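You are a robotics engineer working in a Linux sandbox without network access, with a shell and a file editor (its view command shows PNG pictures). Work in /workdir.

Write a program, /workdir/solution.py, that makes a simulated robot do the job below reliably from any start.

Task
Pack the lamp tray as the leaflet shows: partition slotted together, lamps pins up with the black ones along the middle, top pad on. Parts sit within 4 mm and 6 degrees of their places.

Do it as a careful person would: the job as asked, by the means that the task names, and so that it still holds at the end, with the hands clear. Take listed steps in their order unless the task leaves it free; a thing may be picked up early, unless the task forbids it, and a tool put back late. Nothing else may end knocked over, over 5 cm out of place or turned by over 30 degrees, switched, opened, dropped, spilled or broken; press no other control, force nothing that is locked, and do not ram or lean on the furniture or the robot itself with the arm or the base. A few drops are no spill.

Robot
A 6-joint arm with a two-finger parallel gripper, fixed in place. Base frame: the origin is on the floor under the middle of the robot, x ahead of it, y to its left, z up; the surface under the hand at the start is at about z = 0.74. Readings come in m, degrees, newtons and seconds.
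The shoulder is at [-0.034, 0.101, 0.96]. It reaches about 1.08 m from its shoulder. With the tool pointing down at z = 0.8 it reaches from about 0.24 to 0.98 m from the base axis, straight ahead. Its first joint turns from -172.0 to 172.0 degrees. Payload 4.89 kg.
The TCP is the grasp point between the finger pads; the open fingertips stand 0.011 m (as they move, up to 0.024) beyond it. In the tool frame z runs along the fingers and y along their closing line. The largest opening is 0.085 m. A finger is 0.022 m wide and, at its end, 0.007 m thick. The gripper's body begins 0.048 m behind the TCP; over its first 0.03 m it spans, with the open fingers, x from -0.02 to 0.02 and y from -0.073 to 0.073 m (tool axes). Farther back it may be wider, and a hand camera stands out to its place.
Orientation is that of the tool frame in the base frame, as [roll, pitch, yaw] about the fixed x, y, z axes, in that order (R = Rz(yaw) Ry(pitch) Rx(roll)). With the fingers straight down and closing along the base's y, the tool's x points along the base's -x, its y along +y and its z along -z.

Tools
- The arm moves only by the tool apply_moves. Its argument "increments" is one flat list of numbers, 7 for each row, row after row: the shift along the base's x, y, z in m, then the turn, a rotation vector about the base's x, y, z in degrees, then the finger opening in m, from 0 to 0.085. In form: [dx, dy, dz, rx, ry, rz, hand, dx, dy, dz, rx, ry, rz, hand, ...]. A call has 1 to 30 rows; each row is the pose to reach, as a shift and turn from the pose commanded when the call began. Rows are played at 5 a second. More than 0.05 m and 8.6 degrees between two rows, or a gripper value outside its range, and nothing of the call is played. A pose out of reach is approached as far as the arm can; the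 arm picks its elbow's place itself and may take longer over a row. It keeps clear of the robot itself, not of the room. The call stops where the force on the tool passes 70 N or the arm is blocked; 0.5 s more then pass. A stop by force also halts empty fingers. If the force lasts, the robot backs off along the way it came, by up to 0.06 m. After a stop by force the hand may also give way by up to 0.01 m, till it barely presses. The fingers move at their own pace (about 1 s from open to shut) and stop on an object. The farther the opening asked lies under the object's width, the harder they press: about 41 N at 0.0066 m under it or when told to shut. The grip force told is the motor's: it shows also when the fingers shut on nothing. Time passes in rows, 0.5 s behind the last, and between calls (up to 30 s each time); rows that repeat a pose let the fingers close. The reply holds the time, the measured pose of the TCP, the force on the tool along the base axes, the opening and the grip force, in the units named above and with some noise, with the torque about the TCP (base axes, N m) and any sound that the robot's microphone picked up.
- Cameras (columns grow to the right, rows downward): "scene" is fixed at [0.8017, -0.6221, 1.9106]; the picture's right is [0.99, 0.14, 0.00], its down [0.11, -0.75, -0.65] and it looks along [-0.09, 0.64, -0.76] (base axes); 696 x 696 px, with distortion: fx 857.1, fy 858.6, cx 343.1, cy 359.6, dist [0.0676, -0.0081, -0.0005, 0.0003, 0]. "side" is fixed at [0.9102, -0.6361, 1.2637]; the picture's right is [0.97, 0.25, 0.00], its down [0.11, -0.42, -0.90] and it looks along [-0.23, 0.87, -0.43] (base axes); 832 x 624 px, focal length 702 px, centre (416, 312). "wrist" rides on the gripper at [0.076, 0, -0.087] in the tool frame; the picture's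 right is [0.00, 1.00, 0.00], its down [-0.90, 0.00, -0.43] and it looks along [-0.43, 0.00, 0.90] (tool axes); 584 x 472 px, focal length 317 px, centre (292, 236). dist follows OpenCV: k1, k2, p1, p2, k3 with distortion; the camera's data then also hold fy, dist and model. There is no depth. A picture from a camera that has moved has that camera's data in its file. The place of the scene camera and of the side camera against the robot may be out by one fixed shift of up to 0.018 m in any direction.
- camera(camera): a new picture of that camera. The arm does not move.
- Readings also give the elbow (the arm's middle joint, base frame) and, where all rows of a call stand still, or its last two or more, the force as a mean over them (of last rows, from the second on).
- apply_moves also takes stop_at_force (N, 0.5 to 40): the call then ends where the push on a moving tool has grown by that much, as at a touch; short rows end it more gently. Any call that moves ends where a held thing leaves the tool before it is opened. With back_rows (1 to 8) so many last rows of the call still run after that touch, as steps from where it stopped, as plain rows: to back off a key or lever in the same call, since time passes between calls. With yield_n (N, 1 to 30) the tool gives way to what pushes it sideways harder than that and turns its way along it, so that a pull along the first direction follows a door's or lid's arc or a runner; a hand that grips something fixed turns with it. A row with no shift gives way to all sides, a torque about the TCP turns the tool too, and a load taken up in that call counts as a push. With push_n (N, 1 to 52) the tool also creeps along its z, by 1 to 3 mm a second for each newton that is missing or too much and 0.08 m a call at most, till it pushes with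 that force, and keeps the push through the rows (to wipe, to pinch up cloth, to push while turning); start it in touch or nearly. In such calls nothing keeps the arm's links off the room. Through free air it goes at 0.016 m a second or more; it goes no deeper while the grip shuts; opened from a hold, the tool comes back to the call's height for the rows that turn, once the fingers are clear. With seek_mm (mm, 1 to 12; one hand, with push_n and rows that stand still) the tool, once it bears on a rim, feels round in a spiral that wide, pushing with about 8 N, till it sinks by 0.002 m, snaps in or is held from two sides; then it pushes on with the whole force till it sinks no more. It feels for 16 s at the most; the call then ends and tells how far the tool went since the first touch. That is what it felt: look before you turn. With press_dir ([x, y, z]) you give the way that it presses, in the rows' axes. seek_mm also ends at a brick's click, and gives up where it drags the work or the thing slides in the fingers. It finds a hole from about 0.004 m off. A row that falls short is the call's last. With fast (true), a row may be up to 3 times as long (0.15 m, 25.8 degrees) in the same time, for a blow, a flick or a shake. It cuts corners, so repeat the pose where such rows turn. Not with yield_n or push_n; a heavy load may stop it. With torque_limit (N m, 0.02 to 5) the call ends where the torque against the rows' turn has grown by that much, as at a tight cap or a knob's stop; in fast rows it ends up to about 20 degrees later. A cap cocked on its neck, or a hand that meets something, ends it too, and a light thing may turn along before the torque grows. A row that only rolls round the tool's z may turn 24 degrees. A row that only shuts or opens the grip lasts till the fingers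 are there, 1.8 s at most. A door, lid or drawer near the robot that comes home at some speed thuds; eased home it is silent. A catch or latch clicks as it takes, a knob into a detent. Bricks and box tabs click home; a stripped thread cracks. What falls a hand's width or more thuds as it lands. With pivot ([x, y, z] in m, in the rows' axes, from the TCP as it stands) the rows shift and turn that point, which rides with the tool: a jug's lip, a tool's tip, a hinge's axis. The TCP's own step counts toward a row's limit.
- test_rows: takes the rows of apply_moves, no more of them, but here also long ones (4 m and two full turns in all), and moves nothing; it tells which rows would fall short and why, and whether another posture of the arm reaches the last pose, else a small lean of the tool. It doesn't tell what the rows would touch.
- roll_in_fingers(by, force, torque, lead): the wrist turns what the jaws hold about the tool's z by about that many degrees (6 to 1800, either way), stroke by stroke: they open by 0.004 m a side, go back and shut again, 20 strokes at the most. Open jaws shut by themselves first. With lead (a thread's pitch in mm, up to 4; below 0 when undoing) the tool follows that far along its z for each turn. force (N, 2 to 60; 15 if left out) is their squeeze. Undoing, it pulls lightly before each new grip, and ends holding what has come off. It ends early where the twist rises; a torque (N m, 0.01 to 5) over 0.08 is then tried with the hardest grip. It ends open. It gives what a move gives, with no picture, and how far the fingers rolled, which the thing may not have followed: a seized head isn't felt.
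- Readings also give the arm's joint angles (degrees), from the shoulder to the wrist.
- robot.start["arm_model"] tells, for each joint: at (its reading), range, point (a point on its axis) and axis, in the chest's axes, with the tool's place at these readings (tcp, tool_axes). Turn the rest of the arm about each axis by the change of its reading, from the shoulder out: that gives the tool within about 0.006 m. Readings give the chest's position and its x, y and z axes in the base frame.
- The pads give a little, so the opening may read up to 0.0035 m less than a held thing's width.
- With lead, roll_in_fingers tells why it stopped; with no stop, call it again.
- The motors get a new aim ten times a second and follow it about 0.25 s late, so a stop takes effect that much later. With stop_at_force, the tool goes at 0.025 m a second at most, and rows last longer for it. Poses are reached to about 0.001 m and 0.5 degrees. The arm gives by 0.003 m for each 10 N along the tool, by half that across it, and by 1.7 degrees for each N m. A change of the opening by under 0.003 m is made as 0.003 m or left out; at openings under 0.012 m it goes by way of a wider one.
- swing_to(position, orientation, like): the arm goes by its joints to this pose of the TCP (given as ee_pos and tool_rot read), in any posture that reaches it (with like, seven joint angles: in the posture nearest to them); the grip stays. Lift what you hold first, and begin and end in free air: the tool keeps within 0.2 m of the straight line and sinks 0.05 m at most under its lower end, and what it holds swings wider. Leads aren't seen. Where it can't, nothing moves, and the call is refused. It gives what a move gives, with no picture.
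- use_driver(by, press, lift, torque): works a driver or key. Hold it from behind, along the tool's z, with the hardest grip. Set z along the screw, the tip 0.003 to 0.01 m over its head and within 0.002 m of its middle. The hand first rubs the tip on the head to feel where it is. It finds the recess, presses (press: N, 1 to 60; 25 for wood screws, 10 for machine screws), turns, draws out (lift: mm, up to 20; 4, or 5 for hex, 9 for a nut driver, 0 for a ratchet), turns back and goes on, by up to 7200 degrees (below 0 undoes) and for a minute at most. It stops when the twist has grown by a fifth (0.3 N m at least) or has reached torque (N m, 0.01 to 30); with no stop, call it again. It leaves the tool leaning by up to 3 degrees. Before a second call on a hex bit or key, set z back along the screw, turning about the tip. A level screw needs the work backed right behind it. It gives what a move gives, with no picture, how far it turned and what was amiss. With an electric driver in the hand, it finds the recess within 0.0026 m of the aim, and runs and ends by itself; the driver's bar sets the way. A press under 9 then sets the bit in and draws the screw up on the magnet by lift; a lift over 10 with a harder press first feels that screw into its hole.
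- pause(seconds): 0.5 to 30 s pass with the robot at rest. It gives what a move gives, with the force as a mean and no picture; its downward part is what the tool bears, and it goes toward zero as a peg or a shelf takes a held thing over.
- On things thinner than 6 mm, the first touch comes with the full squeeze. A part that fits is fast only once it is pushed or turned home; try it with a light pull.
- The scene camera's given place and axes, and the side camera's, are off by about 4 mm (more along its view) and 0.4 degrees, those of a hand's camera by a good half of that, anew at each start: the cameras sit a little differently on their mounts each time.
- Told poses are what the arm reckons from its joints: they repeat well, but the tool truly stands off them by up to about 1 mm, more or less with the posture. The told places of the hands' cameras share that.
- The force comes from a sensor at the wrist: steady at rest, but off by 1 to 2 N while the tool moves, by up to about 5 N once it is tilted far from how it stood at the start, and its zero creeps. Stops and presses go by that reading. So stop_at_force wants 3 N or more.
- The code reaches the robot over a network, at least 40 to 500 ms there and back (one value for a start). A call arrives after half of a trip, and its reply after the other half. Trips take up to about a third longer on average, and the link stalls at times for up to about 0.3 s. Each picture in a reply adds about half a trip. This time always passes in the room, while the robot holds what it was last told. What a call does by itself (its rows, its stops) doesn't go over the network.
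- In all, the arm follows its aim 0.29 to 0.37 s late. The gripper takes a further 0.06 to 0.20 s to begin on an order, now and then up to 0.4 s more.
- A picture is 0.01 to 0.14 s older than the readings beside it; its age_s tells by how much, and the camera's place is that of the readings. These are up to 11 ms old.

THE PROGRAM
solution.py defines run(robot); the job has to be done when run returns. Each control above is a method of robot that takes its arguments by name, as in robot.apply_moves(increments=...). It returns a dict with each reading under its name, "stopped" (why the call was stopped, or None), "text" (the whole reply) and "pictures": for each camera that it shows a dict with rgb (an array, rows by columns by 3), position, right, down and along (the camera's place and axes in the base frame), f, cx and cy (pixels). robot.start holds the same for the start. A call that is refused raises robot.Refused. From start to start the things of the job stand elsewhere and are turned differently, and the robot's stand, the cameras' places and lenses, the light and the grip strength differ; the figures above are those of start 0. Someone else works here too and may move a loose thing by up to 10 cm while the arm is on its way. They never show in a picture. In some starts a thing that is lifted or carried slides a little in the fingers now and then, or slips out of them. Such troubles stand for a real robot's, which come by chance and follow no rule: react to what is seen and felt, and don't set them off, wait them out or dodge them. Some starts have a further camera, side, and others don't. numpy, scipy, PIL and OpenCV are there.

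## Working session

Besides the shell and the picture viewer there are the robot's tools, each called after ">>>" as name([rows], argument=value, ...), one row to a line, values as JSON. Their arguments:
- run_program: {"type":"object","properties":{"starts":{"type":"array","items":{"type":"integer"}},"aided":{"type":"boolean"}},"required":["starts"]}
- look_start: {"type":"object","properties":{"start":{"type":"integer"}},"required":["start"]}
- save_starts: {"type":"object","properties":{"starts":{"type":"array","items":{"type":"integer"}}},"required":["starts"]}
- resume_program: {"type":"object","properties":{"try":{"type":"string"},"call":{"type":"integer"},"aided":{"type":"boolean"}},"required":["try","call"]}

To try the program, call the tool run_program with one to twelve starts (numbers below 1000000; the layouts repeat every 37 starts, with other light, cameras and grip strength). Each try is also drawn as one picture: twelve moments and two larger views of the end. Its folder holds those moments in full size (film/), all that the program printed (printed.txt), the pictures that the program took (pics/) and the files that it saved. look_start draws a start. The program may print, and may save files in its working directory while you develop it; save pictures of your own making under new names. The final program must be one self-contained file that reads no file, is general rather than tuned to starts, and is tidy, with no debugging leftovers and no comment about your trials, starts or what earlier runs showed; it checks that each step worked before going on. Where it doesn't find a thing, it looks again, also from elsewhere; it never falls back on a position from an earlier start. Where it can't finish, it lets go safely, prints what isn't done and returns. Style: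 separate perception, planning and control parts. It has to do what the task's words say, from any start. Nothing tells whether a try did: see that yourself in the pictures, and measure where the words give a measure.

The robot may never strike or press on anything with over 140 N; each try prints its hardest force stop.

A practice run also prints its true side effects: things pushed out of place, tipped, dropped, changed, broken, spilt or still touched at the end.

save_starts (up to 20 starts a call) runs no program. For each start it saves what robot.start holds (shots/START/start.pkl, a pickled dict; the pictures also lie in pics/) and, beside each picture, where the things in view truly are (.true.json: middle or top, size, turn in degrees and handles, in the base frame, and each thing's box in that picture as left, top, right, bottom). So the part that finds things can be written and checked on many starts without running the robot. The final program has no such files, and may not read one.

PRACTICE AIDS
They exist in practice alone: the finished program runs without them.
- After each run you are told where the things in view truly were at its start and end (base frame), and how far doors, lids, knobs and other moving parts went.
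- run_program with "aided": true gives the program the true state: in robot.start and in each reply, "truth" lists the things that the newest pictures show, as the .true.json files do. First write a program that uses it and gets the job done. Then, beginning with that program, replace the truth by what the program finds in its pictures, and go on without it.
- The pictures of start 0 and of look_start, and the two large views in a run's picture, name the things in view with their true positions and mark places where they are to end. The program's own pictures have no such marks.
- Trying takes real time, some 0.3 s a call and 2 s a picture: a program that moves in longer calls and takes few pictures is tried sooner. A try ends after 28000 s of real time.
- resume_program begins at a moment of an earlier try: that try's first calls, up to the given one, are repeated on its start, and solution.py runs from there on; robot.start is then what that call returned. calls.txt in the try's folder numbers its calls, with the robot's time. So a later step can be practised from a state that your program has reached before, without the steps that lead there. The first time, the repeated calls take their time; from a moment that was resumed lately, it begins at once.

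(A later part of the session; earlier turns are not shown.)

View /workdir/v/leaf.png

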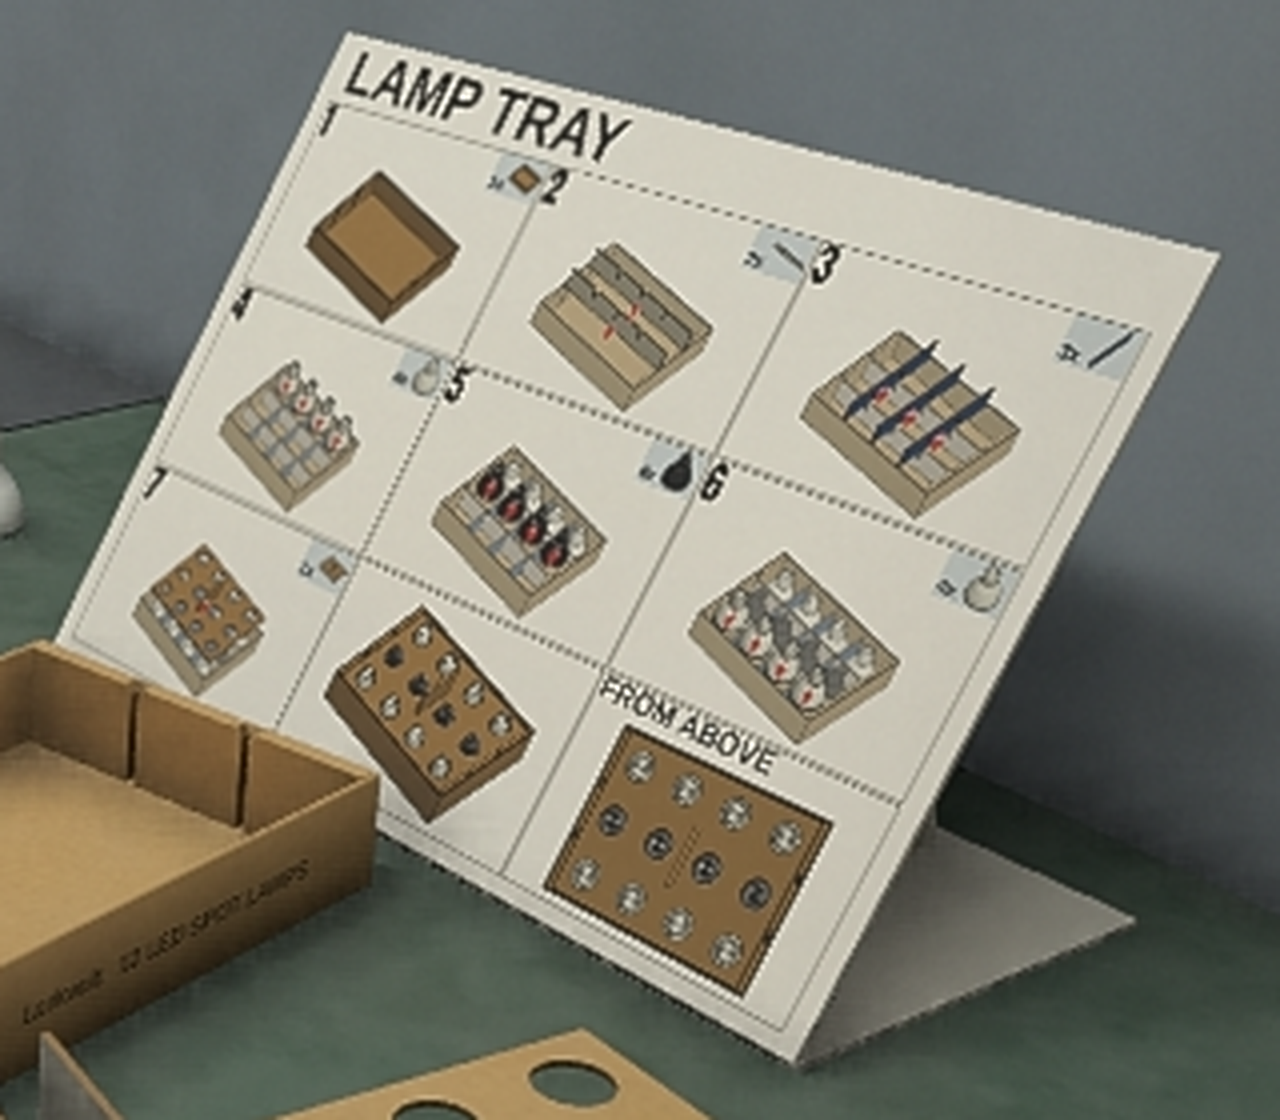

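View /workdir/v/parts.png

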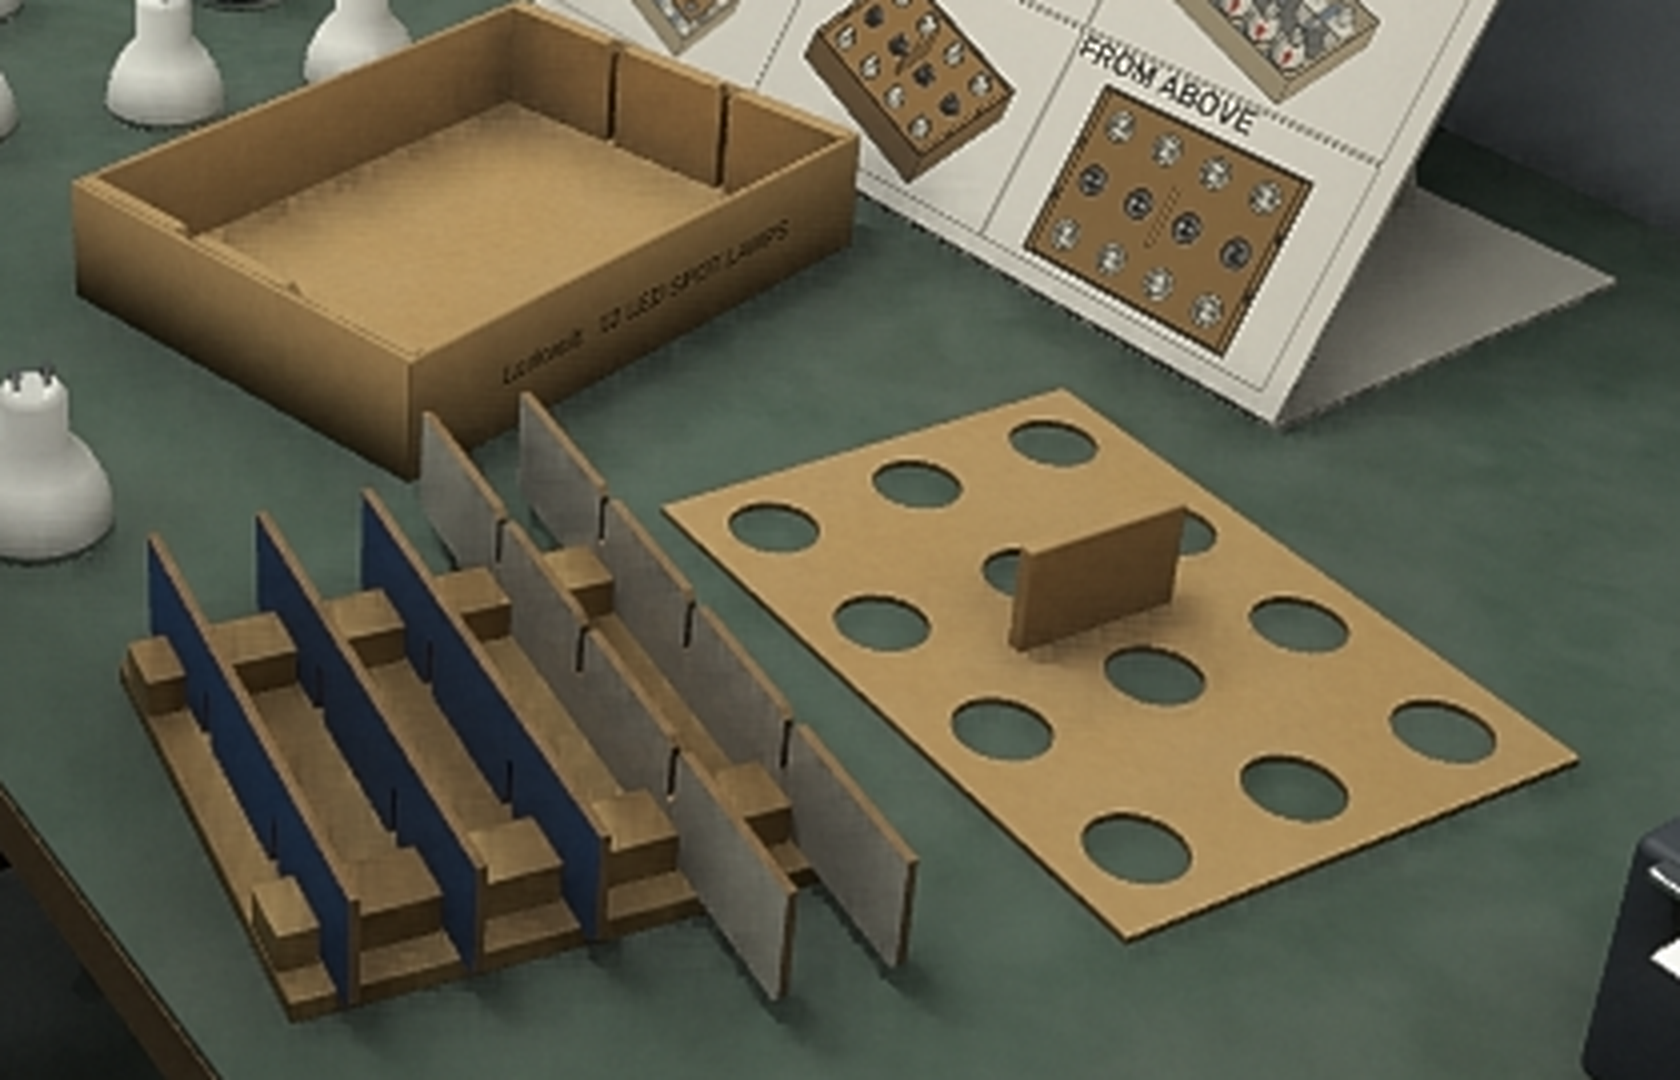

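View /workdir/v/m0.png

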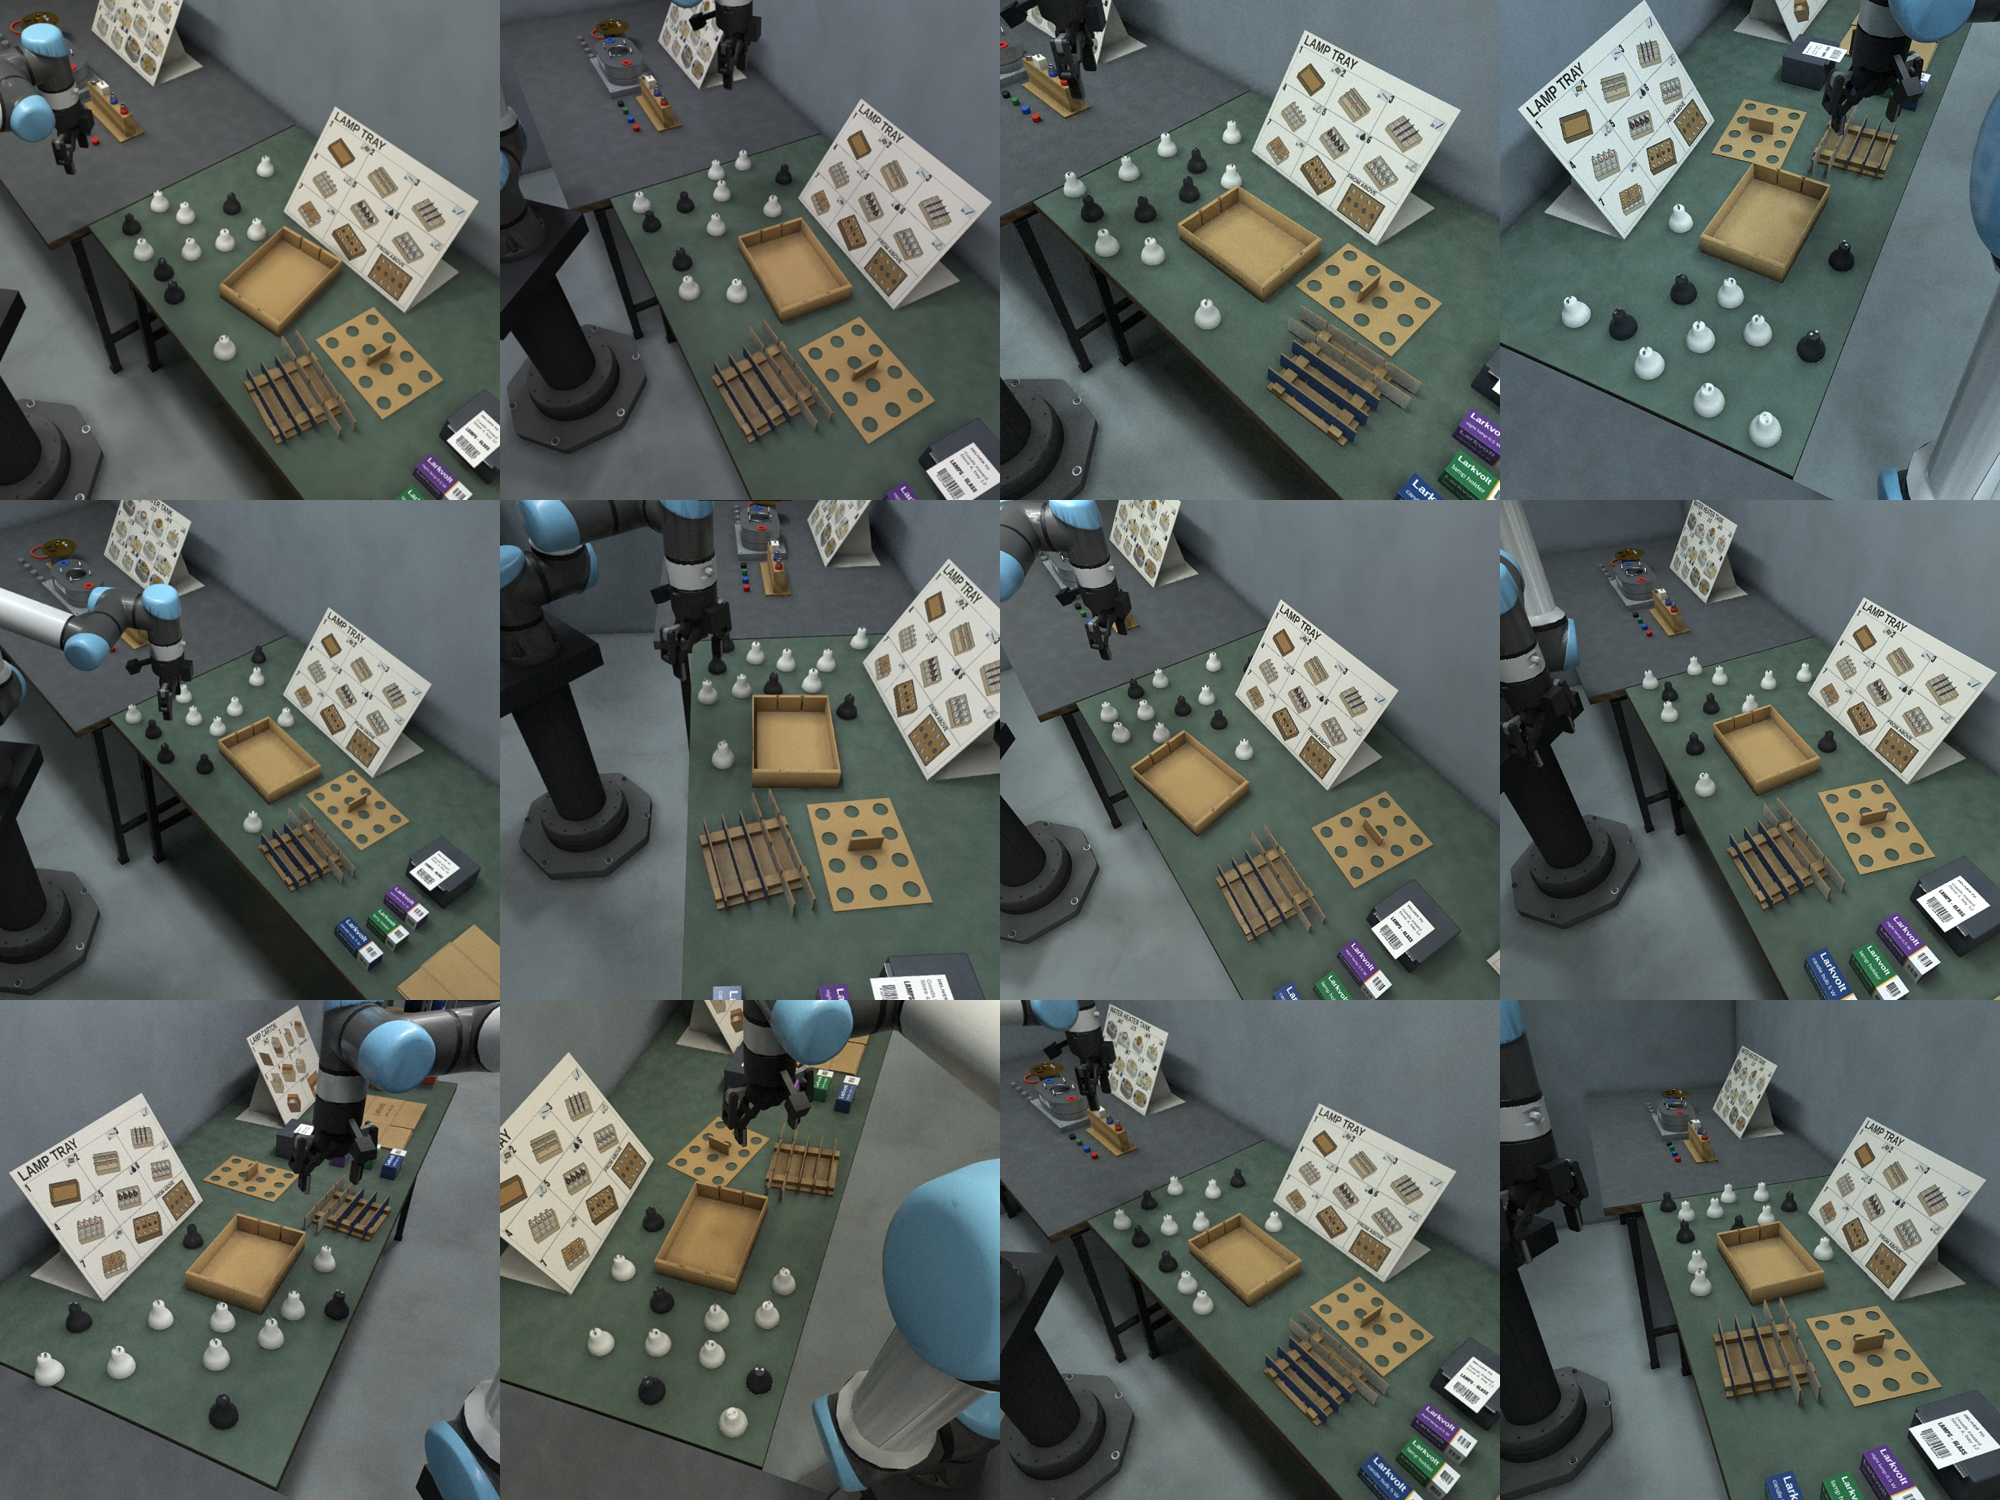

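```bash
cd /workdir; cat > dev/base.py <<'E'
import numpy as np, pickle, os, time
from scipy.spatial.transform import Rotation as Rot
def Rz(a): return Rot.from_euler('z',a,degrees=True).as_matrix()
DOWN=np.diag([-1.,1,-1])
def tool(yaw,tilt=0):
    # camera looks along heading yaw; tilt>0 leans the fingers toward that heading
    return Rz(yaw)@Rot.from_euler('y',-tilt,degrees=True).as_matrix()@DOWN
class Arm:
    def __init__(s,robot):
        s.r=robot; s.last=robot.start
        s.p=np.array(robot.start['ee_pos']); s.R=Rot.from_euler('xyz',robot.start['tool_rot'],degrees=True).as_matrix(); s.w=0.085; s.log=[]
    def go(s,p,R=None,w=None,step=0.04,hold=1,**kw):
        p=np.array(p,float); R=s.R if R is None else R; w=s.w if w is None else w
        rv=Rot.from_matrix(R@s.R.T).as_rotvec(degrees=True); d=p-s.p
        n=int(max(1,np.ceil(np.linalg.norm(d)/step),np.ceil(np.linalg.norm(rv)/8)))
        rows=[list(d*k/n)+list(rv*k/n)+[w] for k in range(1,n+1)]
        rows+= [rows[-1]]*hold
        o=s.r.apply_moves(increments=[float(x) for r in rows for x in r],**kw)
        s.p=p; s.R=R; s.w=w; s.last=o
        print('go',np.round(p,4),o['ee_pos'],o['tool_rot'],o['stopped'],list(o['pictures']),o['force'],o['width'],o['time'])
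        return o
    def shot(s,tag,cam='wrist'):
        o=s.r.camera(camera=cam); s.log.append((tag,o)); return o
    def save(s): pickle.dump(s.log,open('log.pkl','wb'))
E
cat dev/base.py > solution.py; cat >> solution.py <<'E'
def run(robot):
    print(os.getcwd(), os.listdir('.'), os.path.exists('/workdir/dev'), os.cpu_count())
    a=Arm(robot)
    def view(tag,target,yaw,dist,tilt=0):
        R=tool(yaw,tilt)
        cam=R@np.array([0.076,0,-0.087]); al=R@np.array([-0.43,0,0.903])
        p=np.array(target)-al*dist-cam
        o=a.go(p,R,hold=2); o=a.shot(tag)
        return o
    T=np.array([0.743,0.274,0.76])
    o=view('tray',T,0,0.35); print(o['text'])
    for y in (-32,0,58,100,148): view('tray',T,y,0.24)
    u=np.array([np.cos(np.radians(58)),np.sin(np.radians(58)),0])
    view('trayend',T+u*0.115+[0,0,0.02],58,0.17)
    view('tray',T,0,0.3)
    view('trayend',T-u*0.115+[0,0,0.02],-122,0.17)
    view('tray',T,0,0.3)
    view('leaf',[0.93,0.38,0.86],45,0.25,20)
    view('leaf',[0.97,0.30,0.81],45,0.2,20)
    view('tray',T,0,0.3)
    S=[0.80,-0.014,0.77]
    for y in (0,35,-55): view('rack',S,y,0.24)
    for y in (0,35): view('pad',[0.96,0.09,0.75],y,0.26)
    view('tray',T,0,0.3)
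    for y in (0,60): view('lamp',[0.511,0.339,0.78],y,0.16)
    view('lamp',[0.458,0.267,0.78],0,0.16)
    view('lamp',[0.458,0.267,0.78],0,0.2,30)
    a.go(a.p+[0,0,0.1],tool(0))
    for w in (0.06,0.04,0.02,0.0):
        a.go(a.p,w=w,hold=5); a.shot('fingers')
    a.save()
E
```

```text
(no output)
```

>>> run_program(starts=[0])

```text
start 0: the program ran to its end; ended at 81 s after 55 calls; force stops 0; side effects: none; picture: runs/003_start0/film.png
truly, at the start (base frame, m): lamp tray middle [0.743, 0.274, 0.764], turned 58.0 degrees; long partition strip middle [0.83, 0.005, 0.766], turned -55.0 degrees; long partition strip middle [0.858, 0.024, 0.766], turned -55.0 degrees; short partition strip middle [0.746, -0.053, 0.766], turned -55.0 degrees; short partition strip middle [0.774, -0.034, 0.766], turned -55.0 degrees; short partition strip middle [0.802, -0.014, 0.766], turned -55.0 degrees; white spot lamp middle [0.641, 0.072, 0.769], turned 33.0 degrees; white spot lamp middle [0.395, 0.321, 0.769], turned -78.0 degrees; white spot lamp middle [0.655, 0.666, 0.769], turned -133.0 degrees; white spot lamp middle [0.511, 0.339, 0.769], turned -101.0 degrees; black spot lamp middle [0.458, 0.267, 0.769], turned -52.0 degrees; black spot lamp middle [0.341, 0.4, 0.769], turned 174.0 degrees; black spot lamp middle [0.498, 0.203, 0.769], turned -139.0 degrees; black spot lamp middle [0.585, 0.509, 0.769], turned -117.0 degrees; white spot lamp middle [0.471, 0.458, 0.769], turned 146.0 degrees; white spot lamp middle [0.663, 0.427, 0.769], turned 36.0 degrees
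truly, at the end (base frame, m): lamp tray middle [0.743, 0.274, 0.764], turned 58.0 degrees; long partition strip middle [0.83, 0.005, 0.766], turned -55.0 degrees; long partition strip middle [0.858, 0.024, 0.766], turned -55.0 degrees; short partition strip middle [0.746, -0.053, 0.766], turned -55.0 degrees; short partition strip middle [0.774, -0.034, 0.766], turned -55.0 degrees; short partition strip middle [0.802, -0.014, 0.766], turned -55.0 degrees; white spot lamp middle [0.641, 0.072, 0.769], turned 33.0 degrees; white spot lamp middle [0.395, 0.321, 0.769], turned -78.0 degrees; white spot lamp middle [0.655, 0.666, 0.769], turned -133.0 degrees; white spot lamp middle [0.511, 0.339, 0.769], turned -101.0 degrees; black spot lamp middle [0.458, 0.267, 0.769], turned -52.0 degrees; black spot lamp middle [0.341, 0.4, 0.769], turned 174.0 degrees; black spot lamp middle [0.498, 0.203, 0.769], turned -139.0 degrees; black spot lamp middle [0.585, 0.509, 0.769], turned -117.0 degrees; white spot lamp middle [0.471, 0.458, 0.769], turned 146.0 degrees; white spot lamp middle [0.663, 0.427, 0.769], turned 36.0 degrees
0.7658, 0.2597, 0.8899] [179.9, 0.2, -32.1] None [] [-0.1, 0.1, 0.5] 0.0853 16.1
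go [0.8055 0.374  0.8465] [0.8051, 0.3734, 0.8467] [179.9, -0.1, -121.9] None [] [0.1, 0.3, -0.4] 0.0853 19.9
go [0.69   0.274  0.9439] [0.69, 0.2736, 0.9436] [179.9, 0.0, 179.9] None [] [0.1, 1.1, -0.5] 0.0853 22.9
go [0.6805 0.174  0.8465] [0.6806, 0.1739, 0.8463] [-179.8, 0.0, 57.9] None [] [-0.6, 1.6, 0.3] 0.0853 27.7
go [0.69   0.274  0.9439] [0.6897, 0.2742, 0.9438] [-179.8, 0.2, 179.9] None [] [-0.4, 1.2, -0.2] 0.0853 32.2
go [0.8755 0.3255 0.9796] [0.8752, 0.3251, 0.9793] [-179.9, 19.9, -134.8] None [] [-0.9, 0.1, -1.0] 0.0853 35.3
go [0.9407 0.2707 0.8945] [0.9409, 0.2702, 0.8945] [-179.9, 20.0, -134.9] None [] [-1.1, 0.7, -0.8] 0.0853 37.5
go [0.69   0.274  0.9439] [0.69, 0.2737, 0.9435] [-180.0, -0.1, 179.9] None [] [0.6, 0.8, -0.5] 0.0853 40.3
go [ 0.7728 -0.014   0.8997] [0.773, -0.0144, 0.8999] [-180.0, -0.1, 179.9] None [] [-0.7, 1.3, 0.1] 0.0853 43.3
go [ 0.7777 -0.0296  0.8997] [0.7774, -0.0297, 0.8994] [179.9, 0.0, -145.0] None [] [-0.1, 1.0, -0.1] 0.0853 45.7
go [0.7844 0.0083 0.8997] [0.7844, 0.0084, 0.9] [-179.8, -0.1, 125.3] None [] [-0.5, 0.4, -0.4] 0.0853 49.5
go [0.9242 0.09   0.8978] [0.9247, 0.0898, 0.8975] [-179.9, -0.1, -180.0] None [] [-0.3, 0.8, -0.3] 0.0853 52.3
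go [0.9307 0.0695 0.8978] [0.931, 0.0696, 0.8975] [180.0, 0.0, -144.8] None [] [-0.5, 1.2, -0.6] 0.0853 54.7
go [0.69   0.274  0.9439] [0.6899, 0.2741, 0.9435] [180.0, 0.2, -179.8] None [] [0.2, -0.1, -0.6] 0.0853 57.7
go [0.5182 0.339  0.8375] [0.5179, 0.3387, 0.8375] [180.0, 0.2, -179.8] None [] [0.4, 0.8, -0.1] 0.0853 60.4
go [0.5146 0.3452 0.8375] [0.5143, 0.3452, 0.8378] [179.9, 0.3, -120.1] None [] [-0.1, 0.4, 0.1] 0.0853 63.4
go [0.4652 0.267  0.8375] [0.4652, 0.2669, 0.8375] [179.8, 0.2, 180.0] None [] [0.4, 0.9, -0.5] 0.0853 66.4
go [0.4025 0.267  0.8561] [0.4023, 0.2665, 0.856] [179.8, 29.9, 180.0] None [] [0.5, -0.5, -0.1] 0.0853 68.5
go [0.4025 0.267  0.9561] [0.4027, 0.2667, 0.9562] [179.8, -0.2, -179.9] None [] [-0.7, 0.6, -0.8] 0.0853 70.5
go [0.4025 0.267  0.9561] [0.4027, 0.2667, 0.9562] [179.9, -0.2, -179.9] None [] [-0.6, 0.5, -0.9] 0.0603 72.9
go [0.4025 0.267  0.9561] [0.4027, 0.2667, 0.9562] [179.9, -0.2, -179.9] None [] [-0.8, 0.5, -0.9] 0.0403 75.5
go [0.4025 0.267  0.9561] [0.4027, 0.2667, 0.9562] [179.9, -0.2, -179.9] None [] [-0.7, 0.4, -0.9] 0.0203 78.1
go [0.4025 0.267  0.9561] [0.4027, 0.2667, 0.9562] [179.9, -0.2, -179.9] None [] [-0.6, 0.5, -0.9] 0.0 80.7
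```

```bash
cd /workdir; ls runs/003_start0 runs/003_start0/pics | head -80; head -22 runs/003_start0/printed.txt | cut -c1-400; head -5 runs/003_start0/calls.txt | cut -c1-200; cat runs/003_start0/pics/*1*wrist.json | head -c 600
```

```text
runs/003_start0:
calls.txt
film
film.png
log.pkl
pics
printed.txt
solution.py

runs/003_start0/pics:
000_scene.json
000_scene.png
000_side.json
000_side.png
000_wrist.json
000_wrist.png
002_wrist.json
002_wrist.png
005_wrist.json
005_wrist.png
007_wrist.json
007_wrist.png
010_wrist.json
010_wrist.png
012_wrist.json
012_wrist.png
015_wrist.json
015_wrist.png
017_wrist.json
017_wrist.png
020_wrist.json
020_wrist.png
022_wrist.json
022_wrist.png
025_wrist.json
025_wrist.png
027_wrist.json
027_wrist.png
030_wrist.json
030_wrist.png
032_wrist.json
032_wrist.png
035_wrist.json
035_wrist.png
037_wrist.json
037_wrist.png
040_wrist.json
040_wrist.png
042_wrist.json
042_wrist.png
045_wrist.json
045_wrist.png
047_wrist.json
047_wrist.png
050_wrist.json
050_wrist.png
052_wrist.json
052_wrist.png
055_wrist.json
055_wrist.png
057_wrist.json
057_wrist.png
061_wrist.json
061_wrist.png
063_wrist.json
063_wrist.png
066_wrist.json
066_wrist.png
068_wrist.json
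068_wrist.png
/workdir/runs/003_start0 ['.link', 'solution.py', 'printed.txt', 'pics'] True 2
go [0.6685 0.274  0.989 ] [0.6682, 0.2739, 0.9888] [-180.0, -0.1, -179.9] None [] [-0.5, 1.0, -0.1] 0.0853 3.4
taken
go [0.7199 0.2884 0.8897] [0.72, 0.2884, 0.8899] [-180.0, 0.2, 147.8] None [] [-0.7, 1.0, 0.2] 0.0853 5.5
go [0.7158 0.274  0.8897] [0.7163, 0.2734, 0.8892] [179.9, 0.2, -180.0] None [] [-0.2, 1.6, -0.6] 0.0853 7.7
go [0.7286 0.2509 0.8897] [0.7291, 0.2506, 0.8893] [180.0, 0.1, -121.9] None [] [0.4, 0.9, -0.4] 0.0853 10.7
go [0.7477 0.2472 0.8897] [0.7478, 0.2469, 0.8898] [179.9, 0.2, -80.0] None [] [-1.0, 0.7, -0.4] 0.0853 13.3
go [0.7661 0.2596 0.8897] [0.7658, 0.2597, 0.8899] [179.9, 0.2, -32.1] None [] [-0.1, 0.1, 0.5] 0.0853 16.1
go [0.8055 0.374  0.8465] [0.8051, 0.3734, 0.8467] [179.9, -0.1, -121.9] None [] [0.1, 0.3, -0.4] 0.0853 19.9
go [0.69   0.274  0.9439] [0.69, 0.2736, 0.9436] [179.9, 0.0, 179.9] None [] [0.1, 1.1, -0.5] 0.0853 22.9
go [0.6805 0.174  0.8465] [0.6806, 0.1739, 0.8463] [-179.8, 0.0, 57.9] None [] [-0.6, 1.6, 0.3] 0.0853 27.7
go [0.69   0.274  0.9439] [0.6897, 0.2742, 0.9438] [-179.8, 0.2, 179.9] None [] [-0.4, 1.2, -0.2] 0.0853 32.2
go [0.8755 0.3255 0.9796] [0.8752, 0.3251, 0.9793] [-179.9, 19.9, -134.8] None [] [-0.9, 0.1, -1.0] 0.0853 35.3
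go [0.9407 0.2707 0.8945] [0.9409, 0.2702, 0.8945] [-179.9, 20.0, -134.9] None [] [-1.1, 0.7, -0.8] 0.0853 37.5
go [0.69   0.274  0.9439] [0.69, 0.2737, 0.9435] [-180.0, -0.1, 179.9] None [] [0.6, 0.8, -0.5] 0.0853 40.3
go [ 0.7728 -0.014   0.8997] [0.773, -0.0144, 0.8999] [-180.0, -0.1, 179.9] None [] [-0.7, 1.3, 0.1] 0.0853 43.3
go [ 0.7777 -0.0296  0.8997] [0.7774, -0.0297, 0.8994] [179.9, 0.0, -145.0] None [] [-0.1, 1.0, -0.1] 0.0853 45.7
go [0.7844 0.0083 0.8997] [0.7844, 0.0084, 0.9] [-179.8, -0.1, 125.3] None [] [-0.5, 0.4, -0.4] 0.0853 49.5
go [0.9242 0.09   0.8978] [0.9247, 0.0898, 0.8975] [-179.9, -0.1, -180.0] None [] [-0.3, 0.8, -0.3] 0.0853 52.3
go [0.9307 0.0695 0.8978] [0.931, 0.0696, 0.8975] [180.0, 0.0, -144.8] None [] [-0.5, 1.2, -0.6] 0.0853 54.7
go [0.69   0.274  0.9439] [0.6899, 0.2741, 0.9435] [180.0, 0.2, -179.8] None [] [0.2, -0.1, -0.6] 0.0853 57.7
go [0.5182 0.339  0.8375] [0.5179, 0.3387, 0.8375] [180.0, 0.2, -179.8] None [] [0.4, 0.8, -0.1] 0.0853 60.4
1 3.4 s apply_moves
2 3.5 s camera
3 5.5 s apply_moves
4 5.7 s camera
5 7.7 s apply_moves
{"position": [0.689, 0.1852, 0.9757], "right": [-0.8488, 0.5288, -0.0009], "down": [0.4765, 0.7656, 0.4324], "along": [0.2294, 0.3665, -0.9017], "f": 317.1, "cx": 292.0, "cy": 236.0, "age_s": 0.113}{"position": [0.7607, 0.1712, 0.976], "right": [-0.9849, -0.173, 0.0009], "down": [-0.1556, 0.8879, 0.4329], "along": [-0.0756, 0.4262, -0.9015], "f": 317.1, "cx": 292.0, "cy": 236.0, "age_s": 0.127}{"position": [0.8302, 0.2185, 0.976], "right": [-0.5316, -0.847, 0.0016], "down": [-0.7634, 0.4799, 0.4324], "along": [-0.3671, 0.2287, -0.9016], "f": 317.1, "cx": 292.0, "cy": 236.0, "age_s": 0.123}{"po
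```

```bash
cd /workdir; cat > dev/mont.py <<'E'
import sys,pickle,numpy as np
from PIL import Image,ImageDraw
def mont(ims,out,cols=3,scale=1,labels=None):
    w=int(max(i.shape[1] for i in ims)*scale);h=int(max(i.shape[0] for i in ims)*scale)
    M=Image.new('RGB',(w*cols,h*((len(ims)+cols-1)//cols)))
    for j,im in enumerate(ims):
        I=Image.fromarray(im).resize((int(im.shape[1]*scale),int(im.shape[0]*scale)),Image.LANCZOS)
        if labels: ImageDraw.Draw(I).text((3,3),str(labels[j]),fill=(255,255,0))
        M.paste(I,(j%cols*w,j//cols*h))
    M.save(out)
E
python3 -c "
import sys;sys.path.insert(0,'dev')
from mont import *
L=pickle.load(open('runs/003_start0/log.pkl','rb'))
print([(i,t) for i,(t,o) in enumerate(L)]); print({k:v for k,v in L[0][1].items() if k!='pictures'})
g=lambda i:L[i][1]['pictures']['wrist']['rgb']
mont([g(i) for i in (0,3,5,6,13,14,15,17,19)],'v/a.png',3,1.0)
mont([g(i) for i in (10,11)],'v/b.png',2,1.7)
"
```

```text
[(0, 'tray'), (1, 'tray'), (2, 'tray'), (3, 'tray'), (4, 'tray'), (5, 'tray'), (6, 'trayend'), (7, 'tray'), (8, 'trayend'), (9, 'tray'), (10, 'leaf'), (11, 'leaf'), (12, 'tray'), (13, 'rack'), (14, 'rack'), (15, 'rack'), (16, 'pad'), (17, 'pad'), (18, 'tray'), (19, 'lamp'), (20, 'lamp'), (21, 'lamp'), (22, 'lamp'), (23, 'fingers'), (24, 'fingers'), (25, 'fingers'), (26, 'fingers')]
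{'stopped': None, 'text': 'taken', 'taken': ''}
```

View /workdir/v/a.png

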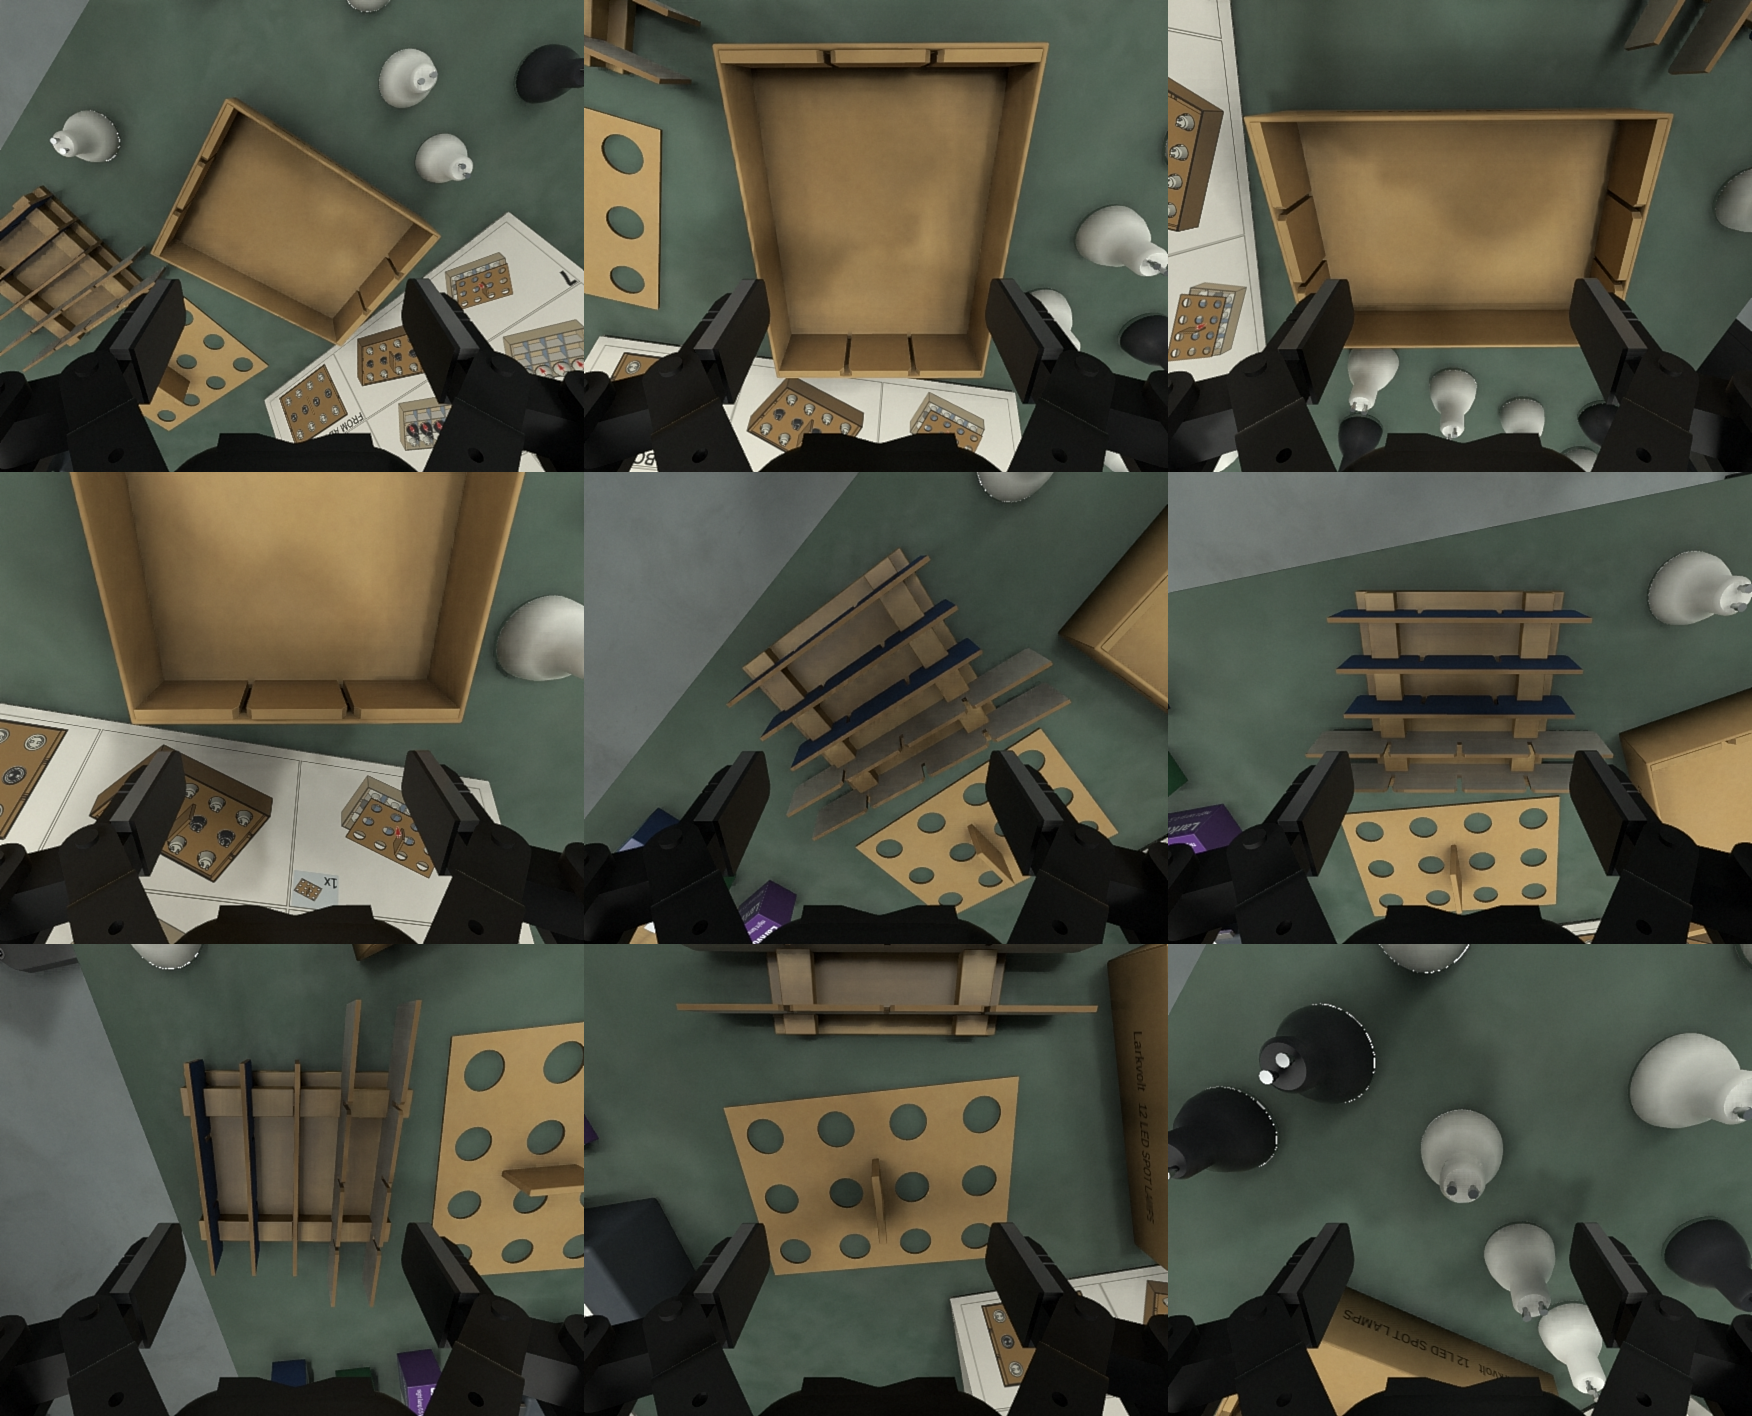

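View /workdir/v/b.png

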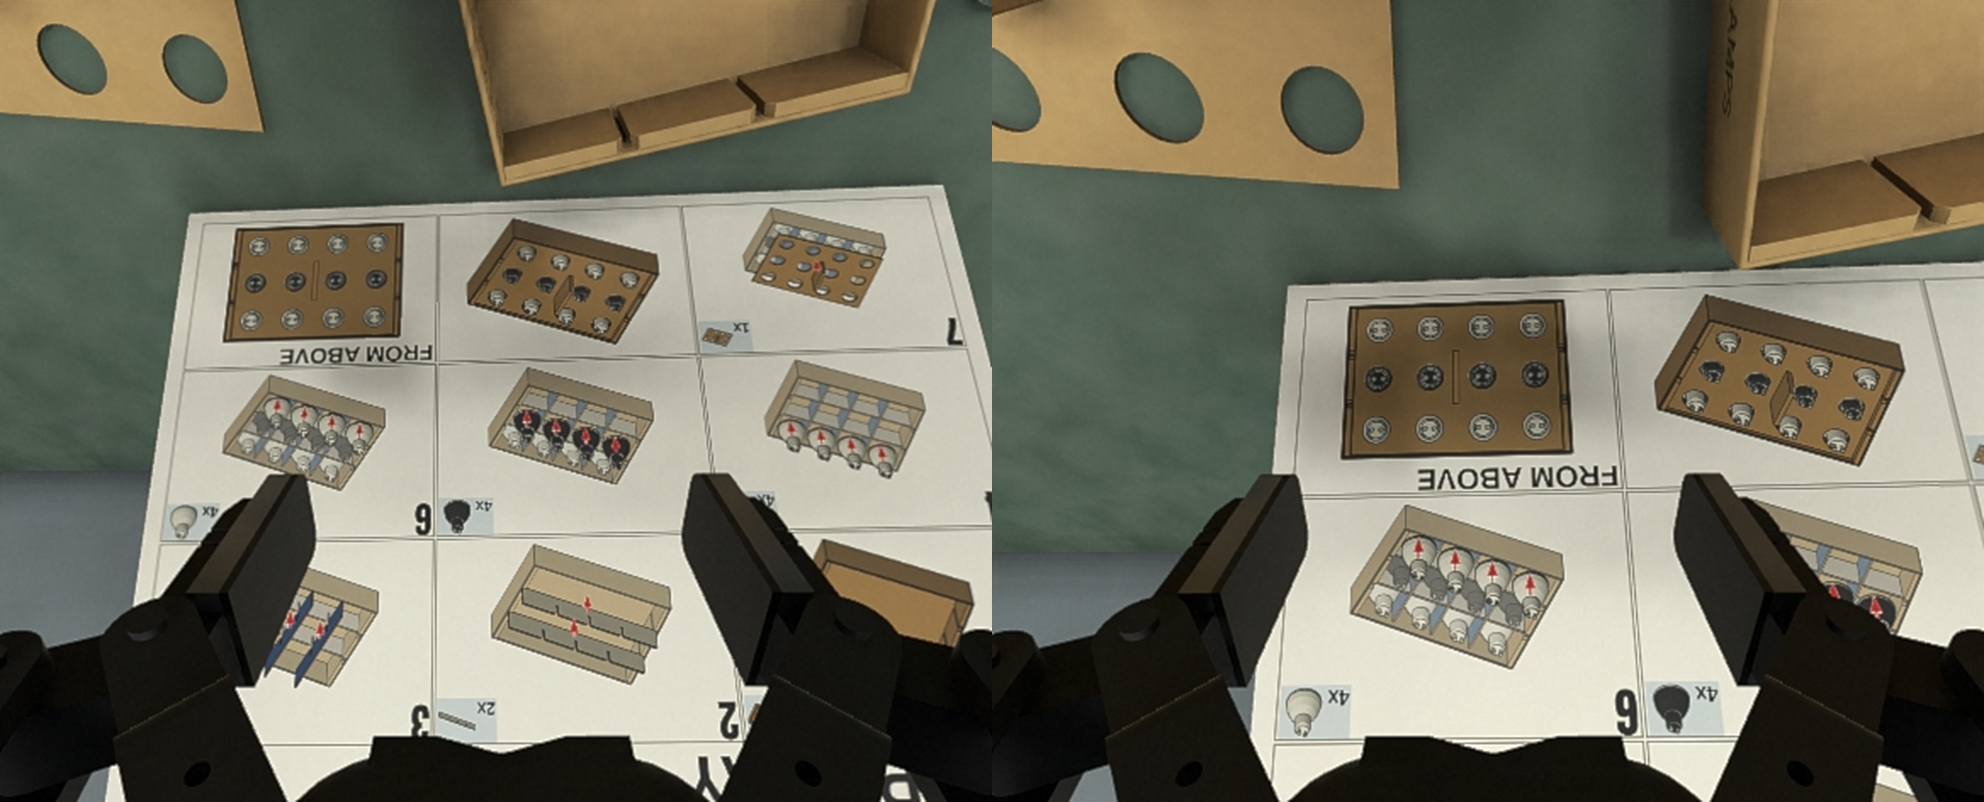

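```bash
cd /workdir; python3 -c "
import sys;sys.path.insert(0,'dev')
from mont import *
L=pickle.load(open('runs/003_start0/log.pkl','rb'))
g=lambda i:L[i][1]['pictures']['wrist']['rgb']
c=lambda i,x,y:g(i)[y:y+110,x:x+150]
mont([c(11,200,168),c(6,215,180),c(8,215,180),c(14,200,120),c(14,200,230),c(17,180,20),c(22,220,160),c(21,220,160),c(17,220,200)],'v/a.png',3,4)
mont([g(i) for i in (22,24,26)],'v/b.png',3,1.0)
"
```

```text
(no output)
```

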